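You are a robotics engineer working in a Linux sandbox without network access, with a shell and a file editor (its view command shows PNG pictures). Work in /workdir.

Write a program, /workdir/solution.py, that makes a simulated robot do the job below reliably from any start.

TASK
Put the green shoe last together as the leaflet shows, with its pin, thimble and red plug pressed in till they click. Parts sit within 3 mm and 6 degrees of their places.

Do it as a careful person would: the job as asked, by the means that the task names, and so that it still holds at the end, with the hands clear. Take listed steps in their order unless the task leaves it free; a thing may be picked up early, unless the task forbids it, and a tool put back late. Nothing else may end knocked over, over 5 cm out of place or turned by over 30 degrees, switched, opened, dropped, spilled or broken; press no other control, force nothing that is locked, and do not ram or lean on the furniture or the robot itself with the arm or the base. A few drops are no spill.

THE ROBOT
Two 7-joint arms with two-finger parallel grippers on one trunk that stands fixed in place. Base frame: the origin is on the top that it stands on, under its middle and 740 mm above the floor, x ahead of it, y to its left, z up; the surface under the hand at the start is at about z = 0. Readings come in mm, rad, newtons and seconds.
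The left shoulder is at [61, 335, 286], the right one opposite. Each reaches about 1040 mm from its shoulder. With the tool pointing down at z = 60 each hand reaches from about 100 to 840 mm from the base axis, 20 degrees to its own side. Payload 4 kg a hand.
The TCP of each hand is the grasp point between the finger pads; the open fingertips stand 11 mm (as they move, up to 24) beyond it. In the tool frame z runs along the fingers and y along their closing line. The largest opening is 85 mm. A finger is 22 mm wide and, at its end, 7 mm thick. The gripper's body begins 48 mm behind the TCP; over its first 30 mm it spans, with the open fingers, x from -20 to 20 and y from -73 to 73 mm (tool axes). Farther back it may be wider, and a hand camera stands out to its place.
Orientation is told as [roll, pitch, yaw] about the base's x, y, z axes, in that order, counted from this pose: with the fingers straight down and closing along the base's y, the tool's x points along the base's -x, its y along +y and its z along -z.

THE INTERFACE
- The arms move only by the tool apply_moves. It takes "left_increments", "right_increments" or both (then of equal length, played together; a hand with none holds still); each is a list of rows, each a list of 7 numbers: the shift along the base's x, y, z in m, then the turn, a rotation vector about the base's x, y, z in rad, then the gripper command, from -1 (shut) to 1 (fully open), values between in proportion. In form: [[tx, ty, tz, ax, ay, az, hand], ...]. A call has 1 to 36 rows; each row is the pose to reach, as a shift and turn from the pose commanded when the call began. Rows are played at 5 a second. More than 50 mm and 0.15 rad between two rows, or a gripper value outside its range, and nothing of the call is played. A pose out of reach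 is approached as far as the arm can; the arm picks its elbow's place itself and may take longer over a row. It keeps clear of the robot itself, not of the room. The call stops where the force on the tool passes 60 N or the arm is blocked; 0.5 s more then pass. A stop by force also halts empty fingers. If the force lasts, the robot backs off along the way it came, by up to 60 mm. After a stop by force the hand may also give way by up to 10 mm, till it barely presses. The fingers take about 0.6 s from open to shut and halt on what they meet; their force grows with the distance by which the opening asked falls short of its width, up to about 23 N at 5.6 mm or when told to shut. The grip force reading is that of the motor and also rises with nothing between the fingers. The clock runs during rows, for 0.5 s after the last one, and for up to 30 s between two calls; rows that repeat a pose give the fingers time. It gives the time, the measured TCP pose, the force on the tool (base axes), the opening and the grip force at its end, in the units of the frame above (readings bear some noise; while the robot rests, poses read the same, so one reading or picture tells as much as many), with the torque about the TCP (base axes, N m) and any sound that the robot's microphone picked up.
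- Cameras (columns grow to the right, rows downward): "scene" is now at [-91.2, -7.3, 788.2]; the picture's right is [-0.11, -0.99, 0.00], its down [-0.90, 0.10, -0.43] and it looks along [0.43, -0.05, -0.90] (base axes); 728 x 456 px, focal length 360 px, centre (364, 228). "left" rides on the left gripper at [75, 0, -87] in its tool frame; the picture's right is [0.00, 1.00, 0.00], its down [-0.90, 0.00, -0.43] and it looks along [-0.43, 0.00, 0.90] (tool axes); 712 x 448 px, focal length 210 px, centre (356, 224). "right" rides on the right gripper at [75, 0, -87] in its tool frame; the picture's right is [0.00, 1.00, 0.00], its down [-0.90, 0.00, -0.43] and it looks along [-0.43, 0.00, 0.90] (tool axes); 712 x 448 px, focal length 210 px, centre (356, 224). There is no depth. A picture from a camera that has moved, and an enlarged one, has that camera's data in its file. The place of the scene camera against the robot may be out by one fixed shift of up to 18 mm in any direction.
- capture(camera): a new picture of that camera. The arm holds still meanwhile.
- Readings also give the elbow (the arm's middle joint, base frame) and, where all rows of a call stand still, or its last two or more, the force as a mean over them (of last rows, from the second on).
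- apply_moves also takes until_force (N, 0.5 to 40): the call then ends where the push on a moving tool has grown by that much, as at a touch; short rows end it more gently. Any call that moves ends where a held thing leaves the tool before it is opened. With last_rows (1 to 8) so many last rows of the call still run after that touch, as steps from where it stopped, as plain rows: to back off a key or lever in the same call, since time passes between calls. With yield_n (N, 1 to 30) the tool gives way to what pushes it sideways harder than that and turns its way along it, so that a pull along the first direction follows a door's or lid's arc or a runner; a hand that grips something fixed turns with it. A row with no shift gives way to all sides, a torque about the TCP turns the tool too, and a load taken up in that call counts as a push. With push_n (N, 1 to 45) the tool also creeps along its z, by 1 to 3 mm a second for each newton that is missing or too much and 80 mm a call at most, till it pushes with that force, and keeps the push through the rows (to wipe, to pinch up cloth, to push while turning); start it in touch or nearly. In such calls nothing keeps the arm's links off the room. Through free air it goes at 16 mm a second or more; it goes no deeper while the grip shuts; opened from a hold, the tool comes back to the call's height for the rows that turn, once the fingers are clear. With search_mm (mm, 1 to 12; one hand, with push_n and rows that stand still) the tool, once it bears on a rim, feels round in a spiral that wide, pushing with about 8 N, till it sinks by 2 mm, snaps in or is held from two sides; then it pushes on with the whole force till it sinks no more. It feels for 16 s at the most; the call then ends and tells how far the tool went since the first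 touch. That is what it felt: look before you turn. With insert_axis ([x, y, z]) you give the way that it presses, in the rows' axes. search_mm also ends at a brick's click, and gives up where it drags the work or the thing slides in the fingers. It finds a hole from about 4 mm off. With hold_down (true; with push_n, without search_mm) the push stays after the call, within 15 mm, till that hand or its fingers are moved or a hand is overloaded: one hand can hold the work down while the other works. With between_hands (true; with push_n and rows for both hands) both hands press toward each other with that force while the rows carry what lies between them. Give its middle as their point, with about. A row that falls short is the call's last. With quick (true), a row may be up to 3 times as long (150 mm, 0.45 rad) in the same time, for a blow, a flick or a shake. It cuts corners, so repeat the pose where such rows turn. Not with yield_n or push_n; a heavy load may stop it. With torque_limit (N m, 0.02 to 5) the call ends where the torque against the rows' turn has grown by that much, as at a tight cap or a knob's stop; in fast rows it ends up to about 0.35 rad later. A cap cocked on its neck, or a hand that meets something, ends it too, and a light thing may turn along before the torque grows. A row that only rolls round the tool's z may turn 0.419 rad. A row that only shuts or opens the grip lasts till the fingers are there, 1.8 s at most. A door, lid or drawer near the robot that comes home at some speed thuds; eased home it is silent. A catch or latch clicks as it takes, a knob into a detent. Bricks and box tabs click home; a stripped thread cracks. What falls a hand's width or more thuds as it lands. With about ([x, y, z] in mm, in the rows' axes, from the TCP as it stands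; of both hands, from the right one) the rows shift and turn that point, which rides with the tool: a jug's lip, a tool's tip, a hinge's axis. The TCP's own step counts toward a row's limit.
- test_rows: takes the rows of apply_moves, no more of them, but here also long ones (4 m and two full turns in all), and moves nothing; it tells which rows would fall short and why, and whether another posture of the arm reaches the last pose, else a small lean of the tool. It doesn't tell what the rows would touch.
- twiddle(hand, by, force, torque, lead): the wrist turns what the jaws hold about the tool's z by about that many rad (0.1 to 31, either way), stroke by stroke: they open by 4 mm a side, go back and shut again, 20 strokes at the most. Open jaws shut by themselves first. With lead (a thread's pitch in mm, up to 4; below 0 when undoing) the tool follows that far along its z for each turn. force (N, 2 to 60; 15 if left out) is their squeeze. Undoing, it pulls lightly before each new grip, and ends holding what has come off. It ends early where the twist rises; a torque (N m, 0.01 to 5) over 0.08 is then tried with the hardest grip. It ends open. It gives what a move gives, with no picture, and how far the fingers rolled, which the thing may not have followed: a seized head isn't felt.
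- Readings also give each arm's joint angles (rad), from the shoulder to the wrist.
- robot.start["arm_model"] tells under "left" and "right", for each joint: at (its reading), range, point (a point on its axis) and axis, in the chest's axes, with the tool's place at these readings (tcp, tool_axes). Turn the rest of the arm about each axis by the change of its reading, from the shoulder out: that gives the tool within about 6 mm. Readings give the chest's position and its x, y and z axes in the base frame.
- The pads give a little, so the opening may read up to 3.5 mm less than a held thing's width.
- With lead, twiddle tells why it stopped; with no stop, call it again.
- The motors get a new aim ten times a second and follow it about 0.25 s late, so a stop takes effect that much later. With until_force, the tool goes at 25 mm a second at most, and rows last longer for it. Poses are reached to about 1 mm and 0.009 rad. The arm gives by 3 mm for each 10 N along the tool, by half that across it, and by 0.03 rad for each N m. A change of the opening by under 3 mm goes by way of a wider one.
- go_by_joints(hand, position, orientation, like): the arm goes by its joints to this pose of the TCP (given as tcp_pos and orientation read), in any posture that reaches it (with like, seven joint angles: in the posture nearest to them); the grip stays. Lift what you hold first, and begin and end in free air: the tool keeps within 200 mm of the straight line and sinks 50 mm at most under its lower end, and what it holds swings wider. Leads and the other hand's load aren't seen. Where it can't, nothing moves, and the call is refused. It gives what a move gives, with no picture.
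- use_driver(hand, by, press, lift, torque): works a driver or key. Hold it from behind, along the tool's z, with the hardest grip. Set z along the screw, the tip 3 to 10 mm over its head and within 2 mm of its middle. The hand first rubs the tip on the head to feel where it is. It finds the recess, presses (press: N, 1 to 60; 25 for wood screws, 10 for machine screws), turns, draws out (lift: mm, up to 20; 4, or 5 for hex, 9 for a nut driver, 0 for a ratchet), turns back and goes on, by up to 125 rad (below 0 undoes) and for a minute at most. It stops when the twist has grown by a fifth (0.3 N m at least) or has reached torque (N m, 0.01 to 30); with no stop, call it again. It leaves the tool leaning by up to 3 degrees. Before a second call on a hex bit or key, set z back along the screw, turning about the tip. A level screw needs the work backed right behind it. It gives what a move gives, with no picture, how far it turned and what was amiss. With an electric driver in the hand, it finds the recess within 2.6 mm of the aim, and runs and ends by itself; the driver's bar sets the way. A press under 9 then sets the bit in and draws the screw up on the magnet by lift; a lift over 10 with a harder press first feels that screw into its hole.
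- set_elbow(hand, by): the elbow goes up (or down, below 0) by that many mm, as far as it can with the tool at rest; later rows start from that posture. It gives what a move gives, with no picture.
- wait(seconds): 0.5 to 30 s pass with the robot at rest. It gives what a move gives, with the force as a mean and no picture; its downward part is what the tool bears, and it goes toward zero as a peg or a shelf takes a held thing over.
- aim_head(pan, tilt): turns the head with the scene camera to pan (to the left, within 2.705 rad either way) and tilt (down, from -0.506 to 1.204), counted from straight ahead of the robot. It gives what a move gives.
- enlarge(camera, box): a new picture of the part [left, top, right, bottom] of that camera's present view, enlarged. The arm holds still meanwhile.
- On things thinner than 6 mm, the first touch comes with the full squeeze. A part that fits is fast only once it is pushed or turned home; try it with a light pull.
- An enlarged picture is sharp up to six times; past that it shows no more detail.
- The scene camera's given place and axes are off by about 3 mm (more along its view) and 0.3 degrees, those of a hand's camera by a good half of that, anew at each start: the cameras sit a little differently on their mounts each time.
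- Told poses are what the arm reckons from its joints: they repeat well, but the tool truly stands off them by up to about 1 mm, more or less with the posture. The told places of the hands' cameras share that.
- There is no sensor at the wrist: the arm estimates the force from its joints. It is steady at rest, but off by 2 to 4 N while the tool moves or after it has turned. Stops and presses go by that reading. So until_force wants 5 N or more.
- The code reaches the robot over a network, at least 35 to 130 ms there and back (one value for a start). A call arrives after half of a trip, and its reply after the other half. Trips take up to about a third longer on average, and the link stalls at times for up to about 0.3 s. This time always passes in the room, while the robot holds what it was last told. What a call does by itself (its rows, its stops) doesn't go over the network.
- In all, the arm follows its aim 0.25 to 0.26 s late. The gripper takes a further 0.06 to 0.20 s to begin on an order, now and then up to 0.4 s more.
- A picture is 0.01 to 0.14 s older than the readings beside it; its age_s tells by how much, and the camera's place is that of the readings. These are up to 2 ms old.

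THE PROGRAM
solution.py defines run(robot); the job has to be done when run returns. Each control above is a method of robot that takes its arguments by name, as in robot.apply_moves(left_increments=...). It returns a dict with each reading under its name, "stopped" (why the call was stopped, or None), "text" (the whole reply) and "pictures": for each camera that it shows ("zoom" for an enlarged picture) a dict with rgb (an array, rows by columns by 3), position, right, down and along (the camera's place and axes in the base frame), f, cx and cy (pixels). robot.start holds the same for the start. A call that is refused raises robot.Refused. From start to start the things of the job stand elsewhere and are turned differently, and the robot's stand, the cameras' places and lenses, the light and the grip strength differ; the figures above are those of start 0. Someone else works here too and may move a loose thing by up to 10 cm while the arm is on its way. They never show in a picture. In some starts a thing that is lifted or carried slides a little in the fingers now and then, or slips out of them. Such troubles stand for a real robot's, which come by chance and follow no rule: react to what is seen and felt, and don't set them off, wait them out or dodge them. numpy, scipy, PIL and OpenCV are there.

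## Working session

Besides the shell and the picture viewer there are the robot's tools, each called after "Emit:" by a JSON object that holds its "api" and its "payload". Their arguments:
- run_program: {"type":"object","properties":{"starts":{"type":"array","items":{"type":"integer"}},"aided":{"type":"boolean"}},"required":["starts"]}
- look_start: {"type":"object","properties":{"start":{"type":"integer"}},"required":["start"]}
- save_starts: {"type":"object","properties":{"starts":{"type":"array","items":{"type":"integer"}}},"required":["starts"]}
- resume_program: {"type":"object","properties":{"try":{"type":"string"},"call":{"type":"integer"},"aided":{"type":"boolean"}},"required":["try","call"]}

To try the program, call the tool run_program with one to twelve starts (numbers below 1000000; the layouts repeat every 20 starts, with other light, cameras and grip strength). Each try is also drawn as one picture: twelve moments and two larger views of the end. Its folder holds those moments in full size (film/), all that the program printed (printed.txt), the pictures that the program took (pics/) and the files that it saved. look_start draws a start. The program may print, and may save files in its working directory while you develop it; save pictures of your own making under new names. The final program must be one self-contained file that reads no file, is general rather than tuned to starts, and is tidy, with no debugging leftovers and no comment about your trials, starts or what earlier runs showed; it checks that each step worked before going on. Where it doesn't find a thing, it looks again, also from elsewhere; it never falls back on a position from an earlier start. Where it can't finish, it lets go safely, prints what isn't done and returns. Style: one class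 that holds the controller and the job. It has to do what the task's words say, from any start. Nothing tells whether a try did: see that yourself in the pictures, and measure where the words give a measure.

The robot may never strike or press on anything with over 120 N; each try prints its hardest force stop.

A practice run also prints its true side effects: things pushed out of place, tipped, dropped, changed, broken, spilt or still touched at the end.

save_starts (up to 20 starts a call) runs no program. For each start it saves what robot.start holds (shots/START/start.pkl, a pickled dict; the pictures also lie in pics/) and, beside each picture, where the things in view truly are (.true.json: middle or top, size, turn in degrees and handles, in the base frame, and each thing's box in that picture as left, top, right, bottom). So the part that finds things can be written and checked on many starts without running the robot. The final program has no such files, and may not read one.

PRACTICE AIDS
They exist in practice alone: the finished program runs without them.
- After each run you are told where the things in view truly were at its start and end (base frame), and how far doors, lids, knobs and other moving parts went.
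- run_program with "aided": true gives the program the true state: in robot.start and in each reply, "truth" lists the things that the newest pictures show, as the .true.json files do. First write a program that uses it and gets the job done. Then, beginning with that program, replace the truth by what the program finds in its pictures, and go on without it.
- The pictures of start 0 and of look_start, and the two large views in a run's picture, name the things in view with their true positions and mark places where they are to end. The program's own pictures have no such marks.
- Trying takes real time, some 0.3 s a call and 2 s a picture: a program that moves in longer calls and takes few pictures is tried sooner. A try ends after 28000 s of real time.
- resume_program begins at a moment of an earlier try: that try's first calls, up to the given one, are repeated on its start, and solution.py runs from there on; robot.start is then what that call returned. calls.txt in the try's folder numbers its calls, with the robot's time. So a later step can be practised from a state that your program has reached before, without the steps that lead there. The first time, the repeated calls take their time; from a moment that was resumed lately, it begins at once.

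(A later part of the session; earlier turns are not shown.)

View /workdir/runs/013_start46/film.png

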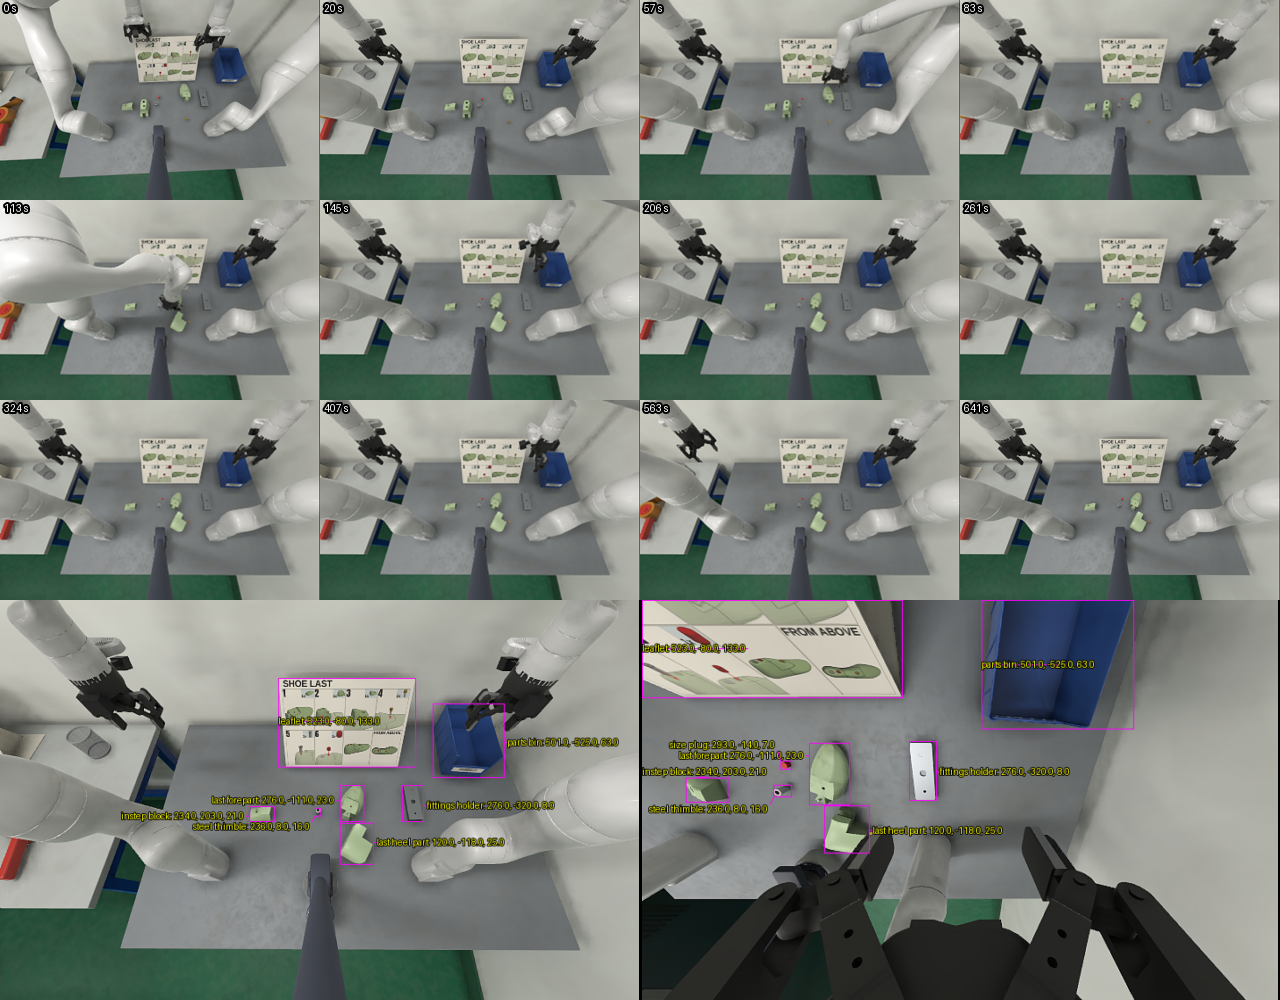

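```bash
cd /workdir/runs/013_start46; ls; sed -n 72,84p calls.txt | cut -c1-400; cat printed.txt | head -20; ls pics | wc -l; cd /workdir/runs; for s in 41 42 43 44 65; do echo == $s; grep -E "load|slide|press|inspect|GRASP|!!" 013_start$s/trace.txt | cut -c1-130 | awk '/load/{ if ($0 ~ /moved \[ *-?[0-1]\.[0-9]* +-?[0-1]\.[0-9]* +-?[0-1]\.[0-9]* *\]/) next } {print}' | grep -v press; done
```

```text
calls.txt
film
film.png
log.pkl
pics
printed.txt
solution.py
trace.txt
72 94.1 s apply_moves
73 96.5 s apply_moves
74 98.4 s apply_moves
75 98.5 s enlarge
76 100.4 s apply_moves
77 101.7 s apply_moves
78 103.4 s set_elbow
79 106.5 s apply_moves
80 109.9 s apply_moves
81 111.5 s apply_moves
82 112.8 s apply_moves
83 114.0 s apply_moves
84 115.2 s set_elbow
Trying again: the last heel part is not between the fingers.
Trying again: the last heel part cannot be found.
Trying again: the last heel part cannot be found.
Trying again: the last heel part cannot be found.
Trying again: the last heel part cannot be found.
Trying again: the last heel part cannot be found.
Trying again: the last heel part cannot be found.
Trying again: the last heel part cannot be found.
Trying again: the last heel part cannot be found.
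Not in place: last heel part, instep block, lock pin, steel thimble, size plug.
DONE 0 t 640.9 calls 522 cpu 145
708
== 41
[42] t=24.3 GRASP last heel part left [443. 102.  44.] tilt 0.0 twist [2.07] cpu 0.2
!! Trying again: the last heel part is not where it was seen.
  [48/17] inspect l last heel 0.11 moved [ 0.1 -0.  33.1] [-0.2 -0.1 -1.1] at [242.6 -64.7  33. ]
[55] t=61.6 GRASP last heel part left [424. 174.  44.] tilt -0.0 twist [1.83] cpu 0.1
  [76] slide left ['last heel part', (0, 0), True, 0.6, 0.12] F [0.6, -0.6, -4.3]
  [78] slide left ['last heel part', (0, 0), True, 1.3, 0.1] F [0.1, 1.1, 1.7]
  [83/30] inspect l last heel 0.92 moved [-0.2  0.   0.8] [ 0.  -0.3 -0.5] at [242.  -64.5   1. ]
[89] t=102.1 GRASP instep block left [301. 251.  26.] tilt -15.0 twist [-0.25] cpu 0.0
  [111] slide left ['instep block', (0, 0), True, 0.39, -0.31] F [0.7, -1.3, -1.2]
  [113] slide left ['instep block', (0, 0), True, 1.3, 0.19] F [-0.6, 1.2, 2.6]
  [119/42] inspect l instep bl 0.78 moved [ 0.4 -0.2  1.6] [-0.4  0.2 -0.1] at [241.5 -65.    1.7]
[126] t=147.0 GRASP lock pin right [429. -40.  51.] tilt -0.0 twist [0.12] cpu 0.3
  [146] slide right ['lock pin', (0, 0), True, 0.36, 0.0] F [0.9, -0.3, 1.0]
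  [148] slide right ['lock pin', (0, 0), True, 1.05, 0.89] F [0.4, -0.5, 3.3]
  [155/55] inspect r lock pin 0.96 moved [ 0.   0.1 12.1] [-0.4  0.3  0. ] at [252.8 -45.8  36.1]
  [163/58] inspect r lock pin 0.98 moved [ 0.1  0.1 -0.3] [-0.4  0.6  0. ] at [252.5 -46.2  23.7]
[170] t=198.6 GRASP steel thimble right [ 264. -304.   52.] tilt -15.0 twist [0.04] cpu 0.1
  [188] slide right ['steel thimble', (0, 0), True, 0.49, -0.63] F [0.3, -0.5, 0.4]
  [190] slide right ['steel thimble', (0, 0), True, 0.38, 0.13] F [-0.2, 0.0, 0.4]
  [196/71] inspect r steel thi 0.95 moved [0.  0.1 1.6] [ 0.  -0.1  0. ] at [ 189.9 -125.1   49.6]
  [204/74] inspect r steel thi 0.91 moved [-0.   0.   0.4] [ 0.2 -0.1 -0. ] at [ 190.  -124.9   48.4]
[209] t=238.8 GRASP size plug right [ 420. -349.   32.] tilt 0.0 twist [0.62] cpu 0.2
  [229] slide right ['size plug', (0, 0), True, 0.36, 1.51] F [-0.5, -0.1, 6.3]
  [231] slide right ['size plug', (0, 0), True, 0.17, 1.59] F [-0.1, -0.8, 5.0]
  [237/87] inspect r size plug 0.94 moved [ 0.1 -0.   6. ] [0.3 0.8 0. ] at [ 206.  -101.3   73.5]
  [245/90] inspect r size plug 0.95 moved [0.  0.1 0.2] [-0.  -0.1  0. ] at [ 206.3 -101.1   67.7]
!! The shoe last is put together.
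!! DONE 5 t 283.5 calls 248 cpu 36
== 42
[41] t=24.8 GRASP last forepart left [ 180. -191.   20.] tilt -0.0 twist [-2.44] cpu 0.2
[72] t=99.8 GRASP last heel part left [174. -12.  44.] tilt 0.0 twist [2.28] cpu 0.1
  [95] slide left ['last heel part', (0, 0), True, 1.05, 0.82] F [0.5, -0.2, -3.5]
  [97] slide left ['last heel part', (0, 0), True, 0.96, 1.32] F [-0.3, 1.9, 5.6]
  [102/30] inspect l last heel 0.97 moved [-0.2 -0.1  0.2] [-0.1 -0.2 -0.2] at [289.6 -29.6   0.4]
[109] t=145.6 GRASP instep block left [411. 181.  25.] tilt 0.0 twist [2.37] cpu 0.0
!! Trying again: the instep block is not where it was seen.
  [118/36] inspect l instep bl 0.31 moved [-0.1  0.1  0.5] [-0.1 -0.6  0.2] at [290.6 -29.4   0.5]
[126] t=165.1 GRASP instep block left [389. 226.  25.] tilt 0.0 twist [2.22] cpu 0.1
  [150] slide left ['instep block', (0, 0), True, 1.06, 0.24] F [-0.5, -0.6, 0.8]
  [152] slide left ['instep block', (0, 0), True, 0.83, 0.44] F [0.7, 1.0, 2.9]
  [157/50] inspect l instep bl 0.64 moved [ 0.1 -0.1  1.3] [-0.  0. -0.] at [290.3 -29.6   1.4]
[165] t=215.5 GRASP lock pin left [ 339. -200.   51.] tilt 0.0 twist [0.08] cpu 0.2
  [187] slide left ['lock pin', (0, 0), True, 1.45, 0.45] F [0.1, -0.1, -0.5]
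  [189] slide left ['lock pin', (0, 0), True, 2.7, 1.22] F [-1.2, -1.0, 3.0]
  [196/64] inspect l lock pin 1.00 moved [ 0.5 -0.2  9.2] [1.5 1.9 0. ] at [308.2 -39.6  33.3]
  [205/67] inspect l lock pin 0.99 moved [-0.1  0.  -0.3] [-0.2 -0.   0. ] at [308.1 -40.   23.8]
[213] t=272.8 GRASP steel thimble left [ 312. -160.   50.] tilt 0.0 twist [0.05] cpu 0.4
  [234] slide left ['steel thimble', (0, 0), True, 0.69, 0.19] F [0.7, -0.2, 0.0]
  [236] slide left ['steel thimble', (0, 0), True, 1.26, -0.14] F [-0.7, 0.0, -2.5]
  [242/81] inspect l steel thi 0.96 moved [-0.   0.   1.2] [-0.4 -0.4 -0. ] at [224.3  16.3  49.2]
  [250/84] inspect l steel thi 0.88 moved [-0.   0.1  0.2] [-0.5 -0.2 -0. ] at [224.   16.4  48.2]
[257] t=323.4 GRASP size plug right [ 427. -310.   32.] tilt 0.0 twist [0.68] cpu 0.2
  [276] slide right ['size plug', (0, 0), True, 0.67, 1.34] F [-0.6, -0.2, 4.7]
  [278] slide right ['size plug', (0, 0), True, 0.38, 1.87] F [-1.0, -0.3, 1.6]
  [284/98] inspect r size plug 0.91 moved [-0.2  0.1  6.5] [-0.5 -0.6  0. ] at [248.7   4.5  74.1]
  [292/101] inspect r size plug 0.92 moved [-0.1  0.1  0.1] [ 0.  -0.2  0. ] at [249.    4.7  67.7]
!! The shoe last is put together.
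!! DONE 5 t 369.4 calls 295 cpu 54
== 43
[45] t=25.2 GRASP last forepart right [ 235. -214.   22.] tilt -30.0 twist [0.13] cpu 0.1
[71] t=88.4 GRASP last heel part left [253.  26.  44.] tilt 0.0 twist [0.67] cpu 0.1
  [93] slide left ['last heel part', (0, 0), True, 0.59, -0.14] F [0.7, -0.3, 0.1]
  [95] slide left ['last heel part', (0, 0), True, 0.16, 0.93] F [-0.8, 0.2, 1.4]
  [100/35] inspect l last heel 0.98 moved [-0.   0.2  1.3] [-0.1 -0.1 -0.1] at [ 262.4 -120.3    1.5]
[109] t=131.6 GRASP instep block left [237. 245.  26.] tilt -15.0 twist [0.02] cpu 0.0
  [117/42] load l instep bl 0.90 moved [ -3.6   1.8 -16.1] [-10.7 -22.8   1. ] at [243.3 244.7 -44.2]
  [121/43] load l instep bl 0.90 moved [ 0.2 -0.9  2.7] [-2.7  1.  -0.8] at [317.9  92.5  -4.3]
[136] t=169.3 GRASP instep block left [324. 114.  25.] tilt -0.0 twist [-1.13] cpu 0.1
  [159] slide left ['instep block', (0, 0), True, 0.99, 0.94] F [0.1, 2.6, 1.9]
  [161] slide left ['instep block', (0, 0), True, 1.34, 0.51] F [-0.6, 0.2, 3.2]
  [166/59] inspect l instep bl 0.64 moved [-0.2 -0.3 -0.7] [0.1 0.3 0.3] at [ 261.6 -121.2   -0.3]
[173] t=217.2 GRASP lock pin right [ 487. -267.   51.] tilt 0.0 twist [-1.71] cpu 0.2
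  [193] slide right ['lock pin', (0, 0), True, 0.76, 1.03] F [0.6, -0.8, -1.4]
  [195] slide right ['lock pin', (0, 0), True, 1.55, 0.84] F [1.1, -0.4, 2.5]
  [201/72] inspect r lock pin 0.96 moved [-0.   0.  11.8] [ 0.2 -0.1 -0. ] at [ 271.9 -139.6   36.3]
  [209/75] inspect r lock pin 0.99 moved [-0.1  0.1 -0.5] [-0.3 -0.3 -0. ] at [ 271.8 -139.4   24. ]
[215] t=265.0 GRASP steel thimble right [380. -49.  50.] tilt -0.0 twist [0.08] cpu 0.4
  [237] slide right ['steel thimble', (0, 0), True, 1.0, -1.3] F [-0.2, 2.8, 0.0]
  [239] slide right ['steel thimble', (0, 0), True, 0.69, 0.56] F [-0.4, 0.0, -0.2]
  [245/88] inspect r steel thi 0.91 moved [0.  0.  1.5] [ 0.3  0.2 -0. ] at [226.3 -47.3  49.7]
  [253/91] inspect r steel thi 0.86 moved [-0.1  0.  -0. ] [ 0.2 -0.2  0. ] at [226.  -47.1  48.1]
[260] t=311.1 GRASP size plug right [ 185. -376.   33.] tilt -30.0 twist [-0.] cpu 0.1
  [279] slide right ['size plug', (0, 0), True, 0.89, 1.08] F [-0.1, 0.0, 4.2]
  [281] slide right ['size plug', (0, 0), True, 0.16, 2.03] F [-0.2, -2.3, 5.9]
  [287/106] inspect r size plug 0.92 moved [0.  0.  6.1] [-0.3  0.2 -0. ] at [241.4 -71.8  73.8]
  [295/109] inspect r size plug 0.91 moved [-0.2  0.2 -0.4] [-0.3 -0.2  0. ] at [241.3 -72.1  67.4]
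!! The shoe last is put together.
!! DONE 5 t 358.1 calls 297 cpu 50
== 44
[43] t=22.5 GRASP last forepart left [215. -61.  20.] tilt -0.0 twist [-1.84] cpu 0.3
[68] t=83.6 GRASP last heel part right [ 69. 105.  44.] tilt 0.0 twist [-0.15] cpu 0.1
!! Trying again: the right hand was stopped on its way.
[103] t=140.3 GRASP last forepart left [182. -75.  20.] tilt -0.0 twist [-0.8] cpu 0.2
[127] t=174.3 GRASP last heel part left [251.  23.  44.] tilt -0.0 twist [1.77] cpu 0.2
  [149] slide left ['last heel part', (0, 0), True, 0.36, -0.17] F [0.8, 1.0, -3.2]
  [151] slide left ['last heel part', (0, 0), True, 0.28, -0.01] F [-1.2, -0.8, 2.5]
  [156/45] inspect l last heel 0.96 moved [ 0.2  0.2 -0.2] [-0.2  0.   0.2] at [170.7 -60.    0.1]
[163] t=217.7 GRASP instep block left [182. 144.  26.] tilt -15.0 twist [0.] cpu 0.0
  [184] slide left ['instep block', (0, 0), True, 1.31, 1.39] F [-1.0, 1.5, 0.7]
  [186] slide left ['instep block', (0, 0), True, 0.69, -0.53] F [0.9, 0.5, 2.4]
  [191/58] inspect l instep bl 0.79 moved [ 0.1 -0.  -0.9] [-0.1  0.2  0.1] at [170.2 -60.9  -0.8]
[199] t=260.4 GRASP lock pin left [ 256. -164.   51.] tilt 0.0 twist [0.18] cpu 0.4
  [218] slide left ['lock pin', (0, 0), True, 0.51, 0.53] F [-0.3, -0.6, 1.9]
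  [220] slide left ['lock pin', (0, 0), True, 1.14, 1.21] F [-0.1, 0.5, 1.8]
  [226/72] inspect l lock pin 0.99 moved [-0.1 -0.4 12.7] [ 1.5 -0.3  0. ] at [173.2 -80.   36.8]
  [234/75] inspect l lock pin 1.00 moved [-0.  -0.2  0. ] [ 0.6 -0.3  0. ] at [173.1 -80.2  24.1]
[242] t=308.9 GRASP steel thimble left [  9. -92.  50.] tilt 0.0 twist [0.12] cpu 0.3
  [263] slide left ['steel thimble', (0, 0), True, 1.16, -0.1] F [1.0, -0.2, 0.0]
  [265] slide left ['steel thimble', (0, 0), True, 0.86, 0.85] F [0.1, -2.4, 0.8]
  [271/89] inspect l steel thi 0.95 moved [0.1 0.1 1.4] [-0.7  0.1  0. ] at [176.6  20.2  49.6]
  [279/92] inspect l steel thi 0.93 moved [0.  0.1 0.1] [-0.7 -0.2  0. ] at [176.4  19.8  48.3]
[286] t=359.8 GRASP size plug left [  91. -143.   32.] tilt -0.0 twist [-1.05] cpu 0.3
  [307] slide left ['size plug', (0, 0), True, 0.59, 2.17] F [0.9, 0.3, 6.3]
  [309] slide left ['size plug', (0, 0), True, 0.16, 2.2] F [-1.4, -2.2, 5.0]
  [315/106] inspect l size plug 0.97 moved [ 0.2 -0.   5.9] [0.4 0.8 0. ] at [176.   -8.7  73.6]
  [323/109] inspect l size plug 0.96 moved [ 0.  -0.   0.6] [-0.  -0.1 -0. ] at [176.1  -8.8  68.3]
!! The shoe last is put together.
!! DONE 5 t 408.1 calls 326 cpu 59
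== 65
[60] t=56.4 GRASP last forepart left [ 249. -124.   20.] tilt 0.0 twist [0.04] cpu 0.3
[85] t=95.9 GRASP last heel part right [179.  72.  44.] tilt 0.0 twist [-1.88] cpu 0.1
  [111] slide right ['last heel part', (0, 0), True, 0.72, 0.91] F [-0.5, -1.5, -2.7]
  [113] slide right ['last heel part', (0, 0), True, 0.78, 1.12] F [1.1, 0.8, 1.4]
  [118/35] inspect r last heel 0.93 moved [0.2 0.4 1. ] [-0.2  0.2 -0.2] at [201.7 -59.5   1.3]
[125] t=151.2 GRASP instep block left [356. 220.  26.] tilt -15.0 twist [0.7] cpu 0.1
  [141/41] load l instep bl 0.91 moved [-0.  -0.2 -4.1] [ 0.4 -0.7  0.7] at [202.  -59.6  75.8]
  [150] slide left ['instep block', (0, 0), True, 0.76, 0.62] F [0.1, 0.8, -0.6]
  [152] slide left ['instep block', (0, 0), True, 1.29, -0.05] F [-0.4, -0.7, 2.9]
  [157/48] inspect l instep bl 0.60 moved [-0.2  0.2  1. ] [ 0.2 -0.4  0.1] at [200.5 -61.4   1.1]
[165] t=204.5 GRASP lock pin right [ 145. -401.   52.] tilt -30.0 twist [-0.01] cpu 0.2
  [187] slide right ['lock pin', (0, 0), True, 0.29, -0.58] F [0.8, 0.0, 0.6]
  [189] slide right ['lock pin', (0, 0), True, 3.33, 1.43] F [-1.7, -1.0, 7.2]
  [197/62] inspect r lock pin 0.98 moved [ 0.2  0.1 10. ] [-0.5  0.6  0. ] at [183. -70.  34.]
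  [205/65] inspect r lock pin 0.99 moved [ 0.  -0.   0.4] [0.3 0.3 0. ] at [183.2 -69.7  24.5]
[213] t=262.9 GRASP steel thimble right [ 183. -267.   52.] tilt -30.0 twist [-0.05] cpu 0.3
  [233] slide right ['steel thimble', (0, 0), True, 1.36, -0.06] F [0.8, 1.4, -0.5]
  [235] slide right ['steel thimble', (0, 0), True, 0.98, 0.97] F [-1.3, -2.3, 1.3]
  [241/79] inspect r steel thi 0.89 moved [-0.1 -0.   1.1] [ 0.2 -0.3  0. ] at [274.9 -23.9  49.3]
  [249/82] inspect r steel thi 0.86 moved [ 0.  -0.   0.4] [0.2 0.1 0. ] at [274.9 -23.8  48.5]
[255] t=309.4 GRASP size plug right [ 348. -104.   32.] tilt -0.0 twist [-0.] cpu 0.5
  [275] slide right ['size plug', (0, 0), True, 0.6, 1.89] F [-1.6, -2.0, 4.2]
  [277] slide right ['size plug', (0, 0), True, 0.76, 1.07] F [0.7, 1.3, 1.4]
  [283/96] inspect r size plug 0.93 moved [ 0.2 -0.1  6.3] [0.5 0.7 0. ] at [250.3 -39.7  73.9]
  [291/99] inspect r size plug 0.92 moved [0.1 0.  0.3] [0. 0. 0.] at [250.3 -39.5  68. ]
!! The shoe last is put together.
!! DONE 5 t 351.7 calls 293 cpu 56
```

Emit:
{"api": "run_program", "payload": {"starts": [47,48,49,50,51,52,53,54,55,56,57,58], "aided": true}}

```text
start 47: the program ran to its end; ended at 219 s after 203 calls; force stops 0; side effects: none; picture: runs/014_start47/film.png
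truly, at the start (base frame, mm): last forepart middle [71.0, 178.0, 23.0], turned 82.0 degrees; last heel part middle [201.0, 23.0, 39.0], turned 94.0 degrees; instep block middle [289.0, 367.0, 21.0], turned -96.0 degrees; lock pin middle [72.0, -145.0, 17.0], turned -109.0 degrees; steel thimble middle [40.0, 66.0, 16.0], turned 14.0 degrees; size plug middle [108.0, -57.0, 7.0], turned -87.0 degrees; leaflet middle [370.0, 66.0, 133.0], turned -92.0 degrees; fittings holder middle [176.0, -170.0, 8.0], turned -90.0 degrees
truly, at the end (base frame, mm): last forepart middle [144.0, 184.0, 23.0], turned 119.0 degrees; last heel part middle [199.0, 92.0, 39.0], turned 119.0 degrees; instep block middle [165.0, 153.0, 65.0], turned 117.0 degrees; lock pin middle [72.0, -145.0, 17.0], turned -109.0 degrees; steel thimble middle [40.0, 66.0, 16.0], turned 14.0 degrees; size plug middle [108.0, -57.0, 7.0], turned -87.0 degrees; parts bin middle [401.0, -375.0, 63.0], turned -94.0 degrees; fittings holder middle [176.0, -170.0, 8.0], turned -90.0 degrees; leaflet middle [370.0, 66.0, 133.0], turned -92.0 degrees
Trying again: neither hand can get at the instep block.
Trying again: neither hand can get at the instep block.
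Trying again: neither hand can get at the instep block.
Trying again: neither hand can get at the instep block.
Trying again: neither hand can get at the instep block.
Trying again: neither hand can get at the instep block.
Trying again: neither hand can get at the instep block.
Trying again: neither hand can get at the instep block.
Not in place: instep block, lock pin, steel thimble, size plug.
DONE 1 t 200.7 calls 203 cpu 46

start 48: the program ran to its end; ended at 40 s after 33 calls; force stops 0; side effects: none; picture: runs/014_start48/film.png
truly, at the start (base frame, mm): last forepart middle [327.0, 9.0, 23.0], turned -49.0 degrees; last heel part middle [166.0, 35.0, 39.0], turned 105.0 degrees; instep block middle [197.0, 320.0, 21.0], turned -104.0 degrees; lock pin middle [323.0, -148.0, 17.0], turned -82.0 degrees; steel thimble middle [505.0, -316.0, 16.0], turned 11.0 degrees; size plug middle [554.0, -160.0, 7.0], turned 23.0 degrees; fittings holder middle [376.0, -220.0, 8.0], turned -90.0 degrees; leaflet middle [566.0, 87.0, 133.0], turned -98.0 degrees; parts bin middle [601.0, -425.0, 63.0], turned -94.0 degrees
truly, at the end (base frame, mm): last forepart middle [327.0, 9.0, 23.0], turned -49.0 degrees; last heel part middle [166.0, 35.0, 39.0], turned 105.0 degrees; instep block middle [197.0, 320.0, 21.0], turned -104.0 degrees; lock pin middle [323.0, -148.0, 17.0], turned -82.0 degrees; steel thimble middle [505.0, -316.0, 16.0], turned 11.0 degrees; size plug middle [554.0, -160.0, 7.0], turned 23.0 degrees; fittings holder middle [376.0, -220.0, 8.0], turned -90.0 degrees; parts bin middle [601.0, -425.0, 63.0], turned -94.0 degrees
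solution.py:273: RuntimeWarning: Mean of empty slice.
  pixel = grain(view, spots.mean(0))
  ret = um.true_divide(
Traceback (most recent call last):
  File "solution.py", line 1372, in run
    try: s.run(); print('DONE', len(s.done), 't', s.now['time'], 'calls', s.n, 'cpu', round(time.process_time() - t))
         ~~~~~^^
  File "solution.py", line 1315, in run
    self.prepare()
    ~~~~~~~~~~~~^^
  File "solution.py", line 1364, in prepare
    super().prepare()
    ~~~~~~~~~~~~~~~^^
  File "solution.py", line 1297, in prepare
    self.calibrate_scene_camera()
    ~~~~~~~~~~~~~~~~~~~~~~~~~~~^^
  File "solution.py", line 921, in calibrate_scene_camera
    for pose, share in self.guesses(hand, view, name, around=middles[name])[:1]:
                       ~~~~~~~~~~~~^^^^^^^^^^^^^^^^^^^^^^^^^^^^^^^^^^^^^^^^
  File "solution.py", line 864, in guesses
    poses = scan(shape, TINTS[name], view, ways, spots, slack)[:5]
            ~~~~^^^^^^^^^^^^^^^^^^^^^^^^^^^^^^^^^^^^^^^^^^^^^^
  File "solution.py", line 274, in scan
    maps, mask = edge_maps(view, slack / pixel), tint_mask(view, tint)
                 ~~~~~~~~~^^^^^^^^^^^^^^^^^^^^^
  File "solution.py", line 267, in edge_maps
    maps = [widened(strength * np.maximum(np.cos(double - np.float32(angle)), 0), 0.7 * slack) for angle in turns(8)]
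            ~~~~~~~^^^^^^^^^^^^^^^^^^^^^^^^^^^^^^^^^^^^^^^^^^^^^^^^^^^^^^^^^^^^^^^^^^^^^^^^^^^
  File "solution.py", line 259, in widened
    return cv2.dilate(image.astype(np.float32), np.ones((2 * round(pixels) + 1,) * 2, np.uint8))
                                                             ~~~~~^^^^^^^^
ValueError: cannot convert float NaN to integer

start 49: the program ran to its end; ended at 46 s after 34 calls; force stops 0; side effects: none; picture: runs/014_start49/film.png
truly, at the start (base frame, mm): last forepart middle [144.0, -32.0, 23.0], turned -128.0 degrees; last heel part middle [193.0, 209.0, 39.0], turned 112.0 degrees; instep block middle [7.0, 172.0, 21.0], turned -63.0 degrees; lock pin middle [281.0, -169.0, 17.0], turned -74.0 degrees; steel thimble middle [74.0, -210.0, 16.0], turned -29.0 degrees; size plug middle [321.0, -160.0, 7.0], turned -34.0 degrees; leaflet middle [370.0, 85.0, 133.0], turned -93.0 degrees; parts bin middle [401.0, -425.0, 63.0], turned -94.0 degrees; fittings holder middle [176.0, -220.0, 8.0], turned -90.0 degrees
truly, at the end (base frame, mm): last forepart middle [144.0, -32.0, 23.0], turned -128.0 degrees; last heel part middle [193.0, 209.0, 39.0], turned 112.0 degrees; instep block middle [7.0, 172.0, 21.0], turned -63.0 degrees; lock pin middle [281.0, -169.0, 17.0], turned -74.0 degrees; steel thimble middle [74.0, -210.0, 16.0], turned -29.0 degrees; size plug middle [321.0, -160.0, 7.0], turned -34.0 degrees; parts bin middle [401.0, -425.0, 63.0], turned -94.0 degrees; fittings holder middle [176.0, -220.0, 8.0], turned -90.0 degrees; leaflet middle [370.0, 85.0, 133.0], turned -93.0 degrees
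solution.py:273: RuntimeWarning: Mean of empty slice.
  pixel = grain(view, spots.mean(0))
  ret = um.true_divide(
Traceback (most recent call last):
  File "solution.py", line 1372, in run
    try: s.run(); print('DONE', len(s.done), 't', s.now['time'], 'calls', s.n, 'cpu', round(time.process_time() - t))
         ~~~~~^^
  File "solution.py", line 1315, in run
    self.prepare()
    ~~~~~~~~~~~~^^
  File "solution.py", line 1364, in prepare
    super().prepare()
    ~~~~~~~~~~~~~~~^^
  File "solution.py", line 1297, in prepare
    self.calibrate_scene_camera()
    ~~~~~~~~~~~~~~~~~~~~~~~~~~~^^
  File "solution.py", line 921, in calibrate_scene_camera
    for pose, share in self.guesses(hand, view, name, around=middles[name])[:1]:
                       ~~~~~~~~~~~~^^^^^^^^^^^^^^^^^^^^^^^^^^^^^^^^^^^^^^^^
  File "solution.py", line 864, in guesses
    poses = scan(shape, TINTS[name], view, ways, spots, slack)[:5]
            ~~~~^^^^^^^^^^^^^^^^^^^^^^^^^^^^^^^^^^^^^^^^^^^^^^
  File "solution.py", line 274, in scan
    maps, mask = edge_maps(view, slack / pixel), tint_mask(view, tint)
                 ~~~~~~~~~^^^^^^^^^^^^^^^^^^^^^
  File "solution.py", line 267, in edge_maps
    maps = [widened(strength * np.maximum(np.cos(double - np.float32(angle)), 0), 0.7 * slack) for angle in turns(8)]
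            ~~~~~~~^^^^^^^^^^^^^^^^^^^^^^^^^^^^^^^^^^^^^^^^^^^^^^^^^^^^^^^^^^^^^^^^^^^^^^^^^^^
  File "solution.py", line 259, in widened
    return cv2.dilate(image.astype(np.float32), np.ones((2 * round(pixels) + 1,) * 2, np.uint8))
                                                             ~~~~~^^^^^^^^
ValueError: cannot convert float NaN to integer

start 50: the program ran to its end; ended at 275 s after 249 calls; force stops 0; side effects: none; picture: runs/014_start50/film.png
truly, at the start (base frame, mm): last forepart middle [398.0, 53.0, 23.0], turned 86.0 degrees; last heel part middle [410.0, 291.0, 39.0], turned 100.0 degrees; instep block middle [226.0, 210.0, 21.0], turned 132.0 degrees; lock pin middle [268.0, -182.0, 17.0], turned -19.0 degrees; steel thimble middle [264.0, -251.0, 16.0], turned 77.0 degrees; size plug middle [307.0, -61.0, 7.0], turned -77.0 degrees; leaflet middle [570.0, 84.0, 133.0], turned -89.0 degrees; fittings holder middle [264.0, -117.0, 8.0], turned -93.0 degrees; parts bin middle [551.0, -375.0, 63.0], turned -94.0 degrees
truly, at the end (base frame, mm): last forepart middle [398.0, 51.0, 23.0], turned 85.0 degrees; last heel part middle [393.0, -55.0, 39.0], turned 85.0 degrees; instep block middle [398.0, 8.0, 57.0], turned 85.0 degrees; lock pin middle [402.0, 22.0, 41.0], turned -6.0 degrees; steel thimble middle [388.0, -80.0, 64.0], turned 59.0 degrees; size plug middle [389.0, -51.0, 74.0], turned -143.0 degrees; parts bin middle [551.0, -375.0, 63.0], turned -94.0 degrees; fittings holder middle [264.0, -117.0, 8.0], turned -93.0 degrees
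The shoe last is put together.
DONE 5 t 275.1 calls 249 cpu 36

start 51: the program ran to its end; ended at 206 s after 187 calls; force stops 0; side effects: none; picture: runs/014_start51/film.png
truly, at the start (base frame, mm): last forepart middle [340.0, 47.0, 23.0], turned 175.0 degrees; last heel part middle [329.0, 283.0, 39.0], turned 152.0 degrees; instep block middle [375.0, 161.0, 21.0], turned 167.0 degrees; lock pin middle [258.0, -223.0, 17.0], turned -96.0 degrees; steel thimble middle [358.0, -256.0, 16.0], turned 22.0 degrees; size plug middle [371.0, -114.0, 7.0], turned -127.0 degrees; leaflet middle [573.0, 70.0, 133.0], turned -90.0 degrees; fittings holder middle [326.0, -170.0, 8.0], turned -90.0 degrees; parts bin middle [551.0, -375.0, 63.0], turned -94.0 degrees
truly, at the end (base frame, mm): last forepart middle [330.0, 30.0, 23.0], turned 31.0 degrees; last heel part middle [241.0, -26.0, 39.0], turned 30.0 degrees; instep block middle [294.0, 5.0, 57.0], turned 31.0 degrees; lock pin middle [258.0, -223.0, 17.0], turned -96.0 degrees; steel thimble middle [358.0, -256.0, 16.0], turned 22.0 degrees; size plug middle [371.0, -114.0, 7.0], turned -127.0 degrees; parts bin middle [551.0, -375.0, 63.0], turned -94.0 degrees; fittings holder middle [326.0, -170.0, 8.0], turned -90.0 degrees
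Trying again: neither hand can get at the instep block.
Trying again: neither hand can get at the instep block.
Trying again: neither hand can get at the instep block.
Trying again: neither hand can get at the instep block.
Trying again: neither hand can get at the instep block.
Trying again: neither hand can get at the instep block.
Trying again: neither hand can get at the instep block.
Trying again: neither hand can get at the instep block.
Not in place: instep block, lock pin, steel thimble, size plug.
DONE 1 t 191.1 calls 187 cpu 49

start 52: the program ran to its end; ended at 344 s after 296 calls; force stops 0; side effects: none; picture: runs/014_start52/film.png
truly, at the start (base frame, mm): last forepart middle [295.0, -37.0, 23.0], turned 71.0 degrees; last heel part middle [370.0, 261.0, 39.0], turned -152.0 degrees; instep block middle [299.0, 132.0, 21.0], turned 6.0 degrees; lock pin middle [374.0, -351.0, 17.0], turned 56.0 degrees; steel thimble middle [291.0, -142.0, 16.0], turned 150.0 degrees; size plug middle [152.0, -221.0, 7.0], turned -155.0 degrees; leaflet middle [573.0, -30.0, 133.0], turned -90.0 degrees; fittings holder middle [326.0, -270.0, 8.0], turned -90.0 degrees; parts bin middle [551.0, -475.0, 63.0], turned -94.0 degrees
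truly, at the end (base frame, mm): last forepart middle [311.0, -24.0, 23.0], turned 0.0 degrees; last heel part middle [205.0, -28.0, 39.0], turned 1.0 degrees; instep block middle [267.0, -27.0, 57.0], turned 0.0 degrees; lock pin middle [282.0, -30.0, 41.0], turned 61.0 degrees; steel thimble middle [180.0, -25.0, 64.0], turned 142.0 degrees; size plug middle [209.0, -24.0, 74.0], turned -117.0 degrees; fittings holder middle [326.0, -270.0, 8.0], turned -90.0 degrees; parts bin middle [551.0, -475.0, 63.0], turned -94.0 degrees
Trying again: the instep block cannot be made out in the fingers.
The shoe last is put together.
DONE 5 t 344.4 calls 296 cpu 39

start 53: the program ran to its end; ended at 317 s after 263 calls; force stops 0; side effects: none; picture: runs/014_start53/film.png
truly, at the start (base frame, mm): last forepart middle [149.0, -123.0, 23.0], turned -116.0 degrees; last heel part middle [42.0, 204.0, 39.0], turned 87.0 degrees; instep block middle [235.0, 128.0, 21.0], turned -127.0 degrees; steel thimble middle [376.0, -265.0, 16.0], turned 156.0 degrees; leaflet middle [461.0, 23.0, 133.0], turned -75.0 degrees; parts bin middle [501.0, -475.0, 63.0], turned -94.0 degrees; fittings holder middle [276.0, -270.0, 8.0], turned -90.0 degrees
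truly, at the end (base frame, mm): last forepart middle [291.0, -130.0, 23.0], turned -61.0 degrees; last heel part middle [237.0, -40.0, 39.0], turned -61.0 degrees; instep block middle [268.0, -93.0, 57.0], turned -61.0 degrees; lock pin middle [272.0, -108.0, 41.0], turned -149.0 degrees; steel thimble middle [228.0, -16.0, 64.0], turned -174.0 degrees; size plug middle [243.0, -41.0, 74.0], turned -101.0 degrees; parts bin middle [501.0, -475.0, 63.0], turned -94.0 degrees; fittings holder middle [276.0, -270.0, 8.0], turned -90.0 degrees
The shoe last is put together.
DONE 5 t 316.6 calls 263 cpu 38

start 54: the program ran to its end; ended at 544 s after 432 calls; force stops 0; side effects: none; picture: runs/014_start54/film.png
truly, at the start (base frame, mm): last forepart middle [163.0, -20.0, 23.0], turned 149.0 degrees; last heel part middle [184.0, 202.0, 39.0], turned -27.0 degrees; instep block middle [184.0, 404.0, 21.0], turned -72.0 degrees; steel thimble middle [292.0, -173.0, 16.0], turned 52.0 degrees; size plug middle [250.0, -126.0, 7.0], turned -79.0 degrees; leaflet middle [389.0, 143.0, 133.0], turned -83.0 degrees; fittings holder middle [176.0, -220.0, 8.0], turned -90.0 degrees; parts bin middle [401.0, -425.0, 63.0], turned -94.0 degrees
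truly, at the end (base frame, mm): last forepart middle [175.0, 65.0, 23.0], turned 118.0 degrees; last heel part middle [228.0, -27.0, 39.0], turned 118.0 degrees; instep block middle [199.0, 28.0, 57.0], turned 118.0 degrees; lock pin middle [194.0, 42.0, 41.0], turned -128.0 degrees; steel thimble middle [238.0, -51.0, 64.0], turned 38.0 degrees; size plug middle [223.0, -26.0, 74.0], turned -115.0 degrees; parts bin middle [401.0, -425.0, 63.0], turned -94.0 degrees; leaflet middle [392.0, 142.0, 133.0], turned -83.0 degrees; fittings holder middle [176.0, -220.0, 8.0], turned -90.0 degrees
Trying again: the instep block is not between the fingers.
Trying again: the instep block does not go in.
Trying again: the instep block is not between the fingers.
Trying again: the instep block is not between the fingers.
The shoe last is put together.
DONE 5 t 544.2 calls 432 cpu 50

start 55: the program ran to its end; ended at 257 s after 222 calls; force stops 0; side effects: none; picture: runs/014_start55/film.png
truly, at the start (base frame, mm): last forepart middle [291.0, -70.0, 23.0], turned -138.0 degrees; last heel part middle [376.0, 112.0, 39.0], turned -35.0 degrees; instep block middle [237.0, 247.0, 21.0], turned -25.0 degrees; lock pin middle [433.0, -138.0, 17.0], turned -152.0 degrees; steel thimble middle [461.0, -233.0, 16.0], turned -160.0 degrees; size plug middle [281.0, -226.0, 7.0], turned 82.0 degrees; leaflet middle [623.0, -80.0, 133.0], turned -90.0 degrees; fittings holder middle [376.0, -320.0, 8.0], turned -90.0 degrees
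truly, at the end (base frame, mm): last forepart middle [261.0, -101.0, 23.0], turned -60.0 degrees; last heel part middle [205.0, -12.0, 39.0], turned -59.0 degrees; instep block middle [237.0, -64.0, 57.0], turned -60.0 degrees; lock pin middle [433.0, -138.0, 17.0], turned -152.0 degrees; steel thimble middle [461.0, -233.0, 16.0], turned -160.0 degrees; size plug middle [281.0, -226.0, 7.0], turned 82.0 degrees; fittings holder middle [376.0, -320.0, 8.0], turned -90.0 degrees; parts bin middle [601.0, -525.0, 63.0], turned -94.0 degrees
Trying again: the last heel part cannot be made out in the fingers.
Trying again: the last heel part is not between the fingers.
Trying again: the instep block is not between the fingers.
Trying again: the instep block is not where it was seen.
Trying again: the instep block is not between the fingers.
Trying again: neither hand can get at the instep block.
Trying again: neither hand can get at the instep block.
Trying again: neither hand can get at the instep block.
Trying again: neither hand can get at the instep block.
Trying again: neither hand can get at the instep block.
Trying again: neither hand can get at the instep block.
Not in place: instep block, lock pin, steel thimble, size plug.
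DONE 1 t 243.7 calls 222 cpu 51

start 56: the program ran to its end; ended at 311 s after 258 calls; force stops 0; side effects: none; picture: runs/014_start56/film.png
truly, at the start (base frame, mm): last forepart middle [320.0, -167.0, 23.0], turned -88.0 degrees; last heel part middle [304.0, 87.0, 39.0], turned -102.0 degrees; instep block middle [171.0, -15.0, 21.0], turned -138.0 degrees; lock pin middle [406.0, -181.0, 17.0], turned -5.0 degrees; steel thimble middle [228.0, -234.0, 16.0], turned 62.0 degrees; size plug middle [428.0, -316.0, 7.0], turned -25.0 degrees; leaflet middle [573.0, -130.0, 133.0], turned -90.0 degrees; parts bin middle [551.0, -575.0, 63.0], turned -94.0 degrees; fittings holder middle [326.0, -370.0, 8.0], turned -90.0 degrees
truly, at the end (base frame, mm): last forepart middle [321.0, -168.0, 23.0], turned -88.0 degrees; last heel part middle [313.0, -62.0, 39.0], turned -88.0 degrees; instep block middle [315.0, -124.0, 57.0], turned -88.0 degrees; lock pin middle [314.0, -139.0, 41.0], turned 101.0 degrees; steel thimble middle [315.0, -37.0, 64.0], turned 75.0 degrees; size plug middle [317.0, -65.0, 74.0], turned -28.0 degrees; fittings holder middle [326.0, -370.0, 8.0], turned -90.0 degrees; parts bin middle [551.0, -575.0, 63.0], turned -94.0 degrees; leaflet middle [573.0, -130.0, 133.0], turned -90.0 degrees
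Trying again: the last heel part is not between the fingers.
The shoe last is put together.
DONE 5 t 310.9 calls 258 cpu 45

start 57: the program ran to its end; ended at 336 s after 280 calls; force stops 0; side effects: none; picture: runs/014_start57/film.png
truly, at the start (base frame, mm): last forepart middle [263.0, -86.0, 23.0], turned -33.0 degrees; last heel part middle [274.0, 161.0, 39.0], turned 113.0 degrees; instep block middle [280.0, 333.0, 21.0], turned 92.0 degrees; steel thimble middle [462.0, -168.0, 16.0], turned -9.0 degrees; leaflet middle [497.0, 101.0, 133.0], turned -97.0 degrees; fittings holder middle [276.0, -220.0, 8.0], turned -90.0 degrees; parts bin middle [501.0, -425.0, 63.0], turned -94.0 degrees
truly, at the end (base frame, mm): last forepart middle [263.0, -86.0, 23.0], turned -33.0 degrees; last heel part middle [172.0, -31.0, 39.0], turned -33.0 degrees; instep block middle [224.0, -66.0, 57.0], turned -33.0 degrees; lock pin middle [140.0, 46.0, 17.0], turned -64.0 degrees; steel thimble middle [462.0, -168.0, 16.0], turned -9.0 degrees; size plug middle [155.0, 90.0, 7.0], turned 124.0 degrees; parts bin middle [501.0, -425.0, 63.0], turned -94.0 degrees; fittings holder middle [276.0, -220.0, 8.0], turned -90.0 degrees; leaflet middle [497.0, 101.0, 133.0], turned -97.0 degrees
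Trying again: the left hand did not get through.
Trying again: the instep block is not between the fingers.
Trying again: the instep block is not between the fingers.
Trying again: the instep block is not between the fingers.
Trying again: the instep block is not between the fingers.
Trying again: neither hand can get at the instep block.
Trying again: neither hand can get at the instep block.
Trying again: neither hand can get at the instep block.
Not in place: instep block, lock pin, steel thimble, size plug.
DONE 1 t 333.4 calls 280 cpu 56

start 58: the program ran to its end; ended at 322 s after 275 calls; force stops 0; side effects: none; picture: runs/014_start58/film.png
truly, at the start (base frame, mm): last forepart middle [337.0, -93.0, 23.0], turned 47.0 degrees; last heel part middle [282.0, 84.0, 39.0], turned 13.0 degrees; instep block middle [425.0, 68.0, 21.0], turned 3.0 degrees; lock pin middle [451.0, -142.0, 17.0], turned -29.0 degrees; steel thimble middle [181.0, -191.0, 16.0], turned 8.0 degrees; parts bin middle [601.0, -525.0, 63.0], turned -94.0 degrees; leaflet middle [623.0, -80.0, 133.0], turned -90.0 degrees; fittings holder middle [376.0, -320.0, 8.0], turned -90.0 degrees
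truly, at the end (base frame, mm): last forepart middle [259.0, -99.0, 23.0], turned -61.0 degrees; last heel part middle [204.0, -8.0, 39.0], turned -61.0 degrees; instep block middle [235.0, -62.0, 57.0], turned -61.0 degrees; lock pin middle [239.0, -76.0, 41.0], turned 76.0 degrees; steel thimble middle [195.0, 15.0, 64.0], turned 14.0 degrees; size plug middle [210.0, -10.0, 74.0], turned 107.0 degrees; fittings holder middle [376.0, -320.0, 8.0], turned -90.0 degrees; parts bin middle [601.0, -525.0, 63.0], turned -94.0 degrees
Trying again: the instep block is not where it was seen.
The shoe last is put together.
DONE 5 t 321.5 calls 275 cpu 38
```

```bash
cd /workdir/runs; for s in 47 51; do echo == $s; awk '/GRASP instep/{p=1} p' 014_start$s/trace.txt | cut -c1-190 | head -42; done
```

```text
== 47
[116] t=147.0 GRASP instep block left [291. 389.  26.] tilt -15.0 twist [0.31] cpu 0.0
  [118/39] measure l instep bl 0.88 moved [-4.7 -2.5  0. ] [0.  0.  0.2] at [284.8 372.9 -36. ]
  [120/40] measure l instep bl 0.83 moved [0.3 0.2 0. ] [ 0.  0. -0.] at [285.1 373.1 -36. ]
  [124/41] load l instep bl 0.91 moved [ -1.2  -3.9 -13.4] [21.6 -2.9  1.4] at [286.7 389.6 -43.1]
  [130/42] load l instep bl 0.92 moved [-0.3 -0.8 -0.5] [-0.  -0.3 -1.3] at [170.4 148.5 103.5]
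  [131/43] measure l last fore 0.91 moved [-0.4 -1.4  0.3] [-0.  -0.  -0.2] at [169.8 148.4   0.4]
  [132/44] measure l last fore 0.90 moved [-0.2  0.1  0. ] [ 0.   0.  -0.1] at [169.6 148.5   0.4]
  [136/45] load l instep bl 0.83 moved [-0.1 -0.1  0.5] [0.6 0.7 0.5] at [168.4 149.4  12.9]
  [139/46] load l instep bl 0.81 moved [-0.4 -0.2 -0.5] [-1.7 -0.9  1.5] at [170.2 146.8   5.1]
  [139] slide left ['instep block', (0, 0), True, 2.54, 1.14] F [-1.7, 0.7, 4.7]
  [141/47] load l instep bl 0.93 moved [-0.1  0.4 -4.5] [-6.2 -3.5  0.1] at [173.4 142.7   2.1]
  [141] slide left ['instep block', (0, 0), True, 9.26, 2.14] F [-1.2, 0.7, 18.2]
  [145/48] measure l last fore 0.89 moved [ 4.9 -8.1 -0. ] [-0.  -0.  -0.4] at [174.5 140.4   0.4]
  [146/49] inspect l instep bl 0.35 moved [ 0.  -0.   1.5] [ 1.4  0.3 -0.1] at [174.3 141.7   1.8]
  [149/50] measure l last fore 0.93 moved [ 0.2  0.3 -0. ] [ 0. -0.  0.] at [174.7 140.7   0.4]
  [150/51] inspect l instep bl 0.35 moved [ 0.1 -0.   1.6] [ 1.6  0.3 -0.1] at [174.4 142.3   1.9]
  [156/53] find s instep bl 0.21 moved [ 0.3 -0.2  0. ] [-0.  -0.   0.5] at [244.1  99.2 -36. ]
  [157/54] find s instep bl 0.40 moved [ 0.8 -0.8  0. ] [-0.  0. -0.] at [202.7 143.6 -36. ]
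  [163/56] find l instep bl 0.64 moved [ 0.   0.2 -0. ] [-0.  -0.   0.5] at [140.2 106.9 -36. ]
  [164/57] find l instep bl 0.55 moved [ 0.3 -1.   0. ] [-0.   0.  -1.2] at [139.2 115.  -36. ]
!! Trying again: neither hand can get at the instep block.
  [169/59] find s instep bl 0.18 moved [ 0.1 -0.   0. ] [-0.  -0.   0.8] at [243.8  99.4 -36. ]
  [170/60] find s instep bl 0.40 moved [ 0.8 -0.6  0. ] [-0.   0.  -0.1] at [199.7 147.  -36. ]
!! Trying again: neither hand can get at the instep block.
  [175/62] find s instep bl 0.17 moved [ 0.3 -0.1  0. ] [-0.  -0.   0.6] at [244.   99.5 -36. ]
!! Trying again: neither hand can get at the instep block.
  [180/64] find s instep bl 0.22 moved [ 0.4 -0.3  0. ] [-0.  -0.   0.2] at [244.1  99.  -36. ]
  [181/65] find s instep bl 0.39 moved [ 0.6 -0.5  0. ] [-0.   0.  -0.3] at [199.7 147.  -36. ]
!! Trying again: neither hand can get at the instep block.
  [186/67] find s instep bl 0.18 moved [0.2 0.  0. ] [-0.  -0.   0.8] at [243.9  99.5 -36. ]
  [187/68] find s instep bl 0.42 moved [ 0.1 -0.1  0. ] [-0.  -0.  -0.2] at [199.8 146.8 -36. ]
!! Trying again: neither hand can get at the instep block.
  [192/70] find s instep bl 0.16 moved [ 0.6 -0.1  0. ] [-0.  -0.   0.6] at [244.4  99.4 -36. ]
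  [193/71] find s instep bl 0.36 moved [ 0.1 -0.1  0. ] [-0.   0.  -0.6] at [199.1 147.6 -36. ]
!! Trying again: neither hand can get at the instep block.
  [198/73] find s instep bl 0.21 moved [ 0.3 -0.2  0. ] [-0.  -0.   0.1] at [244.   99.2 -36. ]
!! Trying again: neither hand can get at the instep block.
  [203/75] find s instep bl 0.19 moved [ 0.3 -0.2  0. ] [-0.  -0.   0.4] at [244.   99.4 -36. ]
!! Trying again: neither hand can get at the instep block.
!! Not in place: instep block, lock pin, steel thimble, size plug.
!! DONE 1 t 200.7 calls 203 cpu 46
== 51
[107] t=135.8 GRASP instep block right [389. 161.  25.] tilt -0.0 twist [1.94] cpu 0.1
  [112/34] measure r instep bl 0.85 moved [-0.6  0.6  0. ] [ 0.  -0.  -0.5] at [380.4 163.6 -36. ]
  [114/35] measure r instep bl 0.90 moved [ 0.1 -0.2  0. ] [ 0. -0. -0.] at [380.4 163.4 -36. ]
  [118/36] load r instep bl 0.90 moved [-0.4  1.5 -0.2] [ 0.1 -0.6 -0.4] at [380.7 165.3 -36.1]
  [122/37] load r instep bl 0.91 moved [-0.6  0.7 -1.4] [-0.5 -0.7 -0.3] at [289.5  -0.4  61. ]
  [123/38] measure r last fore 0.97 moved [0.6 0.1 0.2] [-0.   0.  -0.2] at [291.1  -0.7   0.3]
  [124/39] measure r last fore 0.00 moved [0. 0. 0.] [0. 0. 0.] at [291.1  -0.7   0.3]
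  [128/40] load r instep bl 0.82 moved [-0.2  0.1  0.9] [ 0.  -0.6  0.2] at [291.7  -0.7  12.9]
  [131/41] load r instep bl 0.79 moved [ 0.  -0.  -0.4] [ 0.1  0.  -0. ] at [290.9  -0.3   3.8]
  [131] slide right ['instep block', (0, 0), True, 0.53, -0.17] F [-0.6, 1.3, 0.4]
  [133/42] load r instep bl 0.77 moved [-0.1  0.   0.5] [-0.2 -0.7 -0.1] at [291.7  -0.2   0.1]
  [133] slide right ['instep block', (0, 0), True, 0.96, 0.06] F [0.6, 0.5, 0.2]
  [137/43] measure r last fore 0.94 moved [-0.7 -0.1  0. ] [-0.  -0.  -0.3] at [290.3  -0.7   0.3]
  [138/44] inspect r instep bl 0.59 moved [-0.   0.1  0.3] [-0.2 -0.1 -0.2] at [290.5  -0.8   0.6]
  [141/45] measure r last fore 0.91 moved [-0.3 -0.1  0. ] [-0. -0.  0.] at [290.1  -0.8   0.3]
  [142/46] inspect r instep bl 0.58 moved [0.  0.1 0.5] [-0.1 -0.1 -0.2] at [290.2  -0.8   0.8]
  [159/50] find r instep bl 0.70 moved [-0.5 -0.2  0. ] [-0. -0.  0.] at [276.1  39.3 -36. ]
!! Trying again: neither hand can get at the instep block.
!! Trying again: neither hand can get at the instep block.
!! Trying again: neither hand can get at the instep block.
!! Trying again: neither hand can get at the instep block.
!! Trying again: neither hand can get at the instep block.
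!! Trying again: neither hand can get at the instep block.
!! Trying again: neither hand can get at the instep block.
!! Trying again: neither hand can get at the instep block.
!! Not in place: instep block, lock pin, steel thimble, size plug.
!! DONE 1 t 191.1 calls 187 cpu 49
```

```bash
cd /workdir/src; python3 sh.py 014_start47 "[40,41,42,45,46,47,48,49]" 4 480; cp /tmp/s.png /tmp/a.png; python3 sh.py 014_start51 "[35,36,37,39,40,42,43,44]" 4 480
```

```text
(no output)
```

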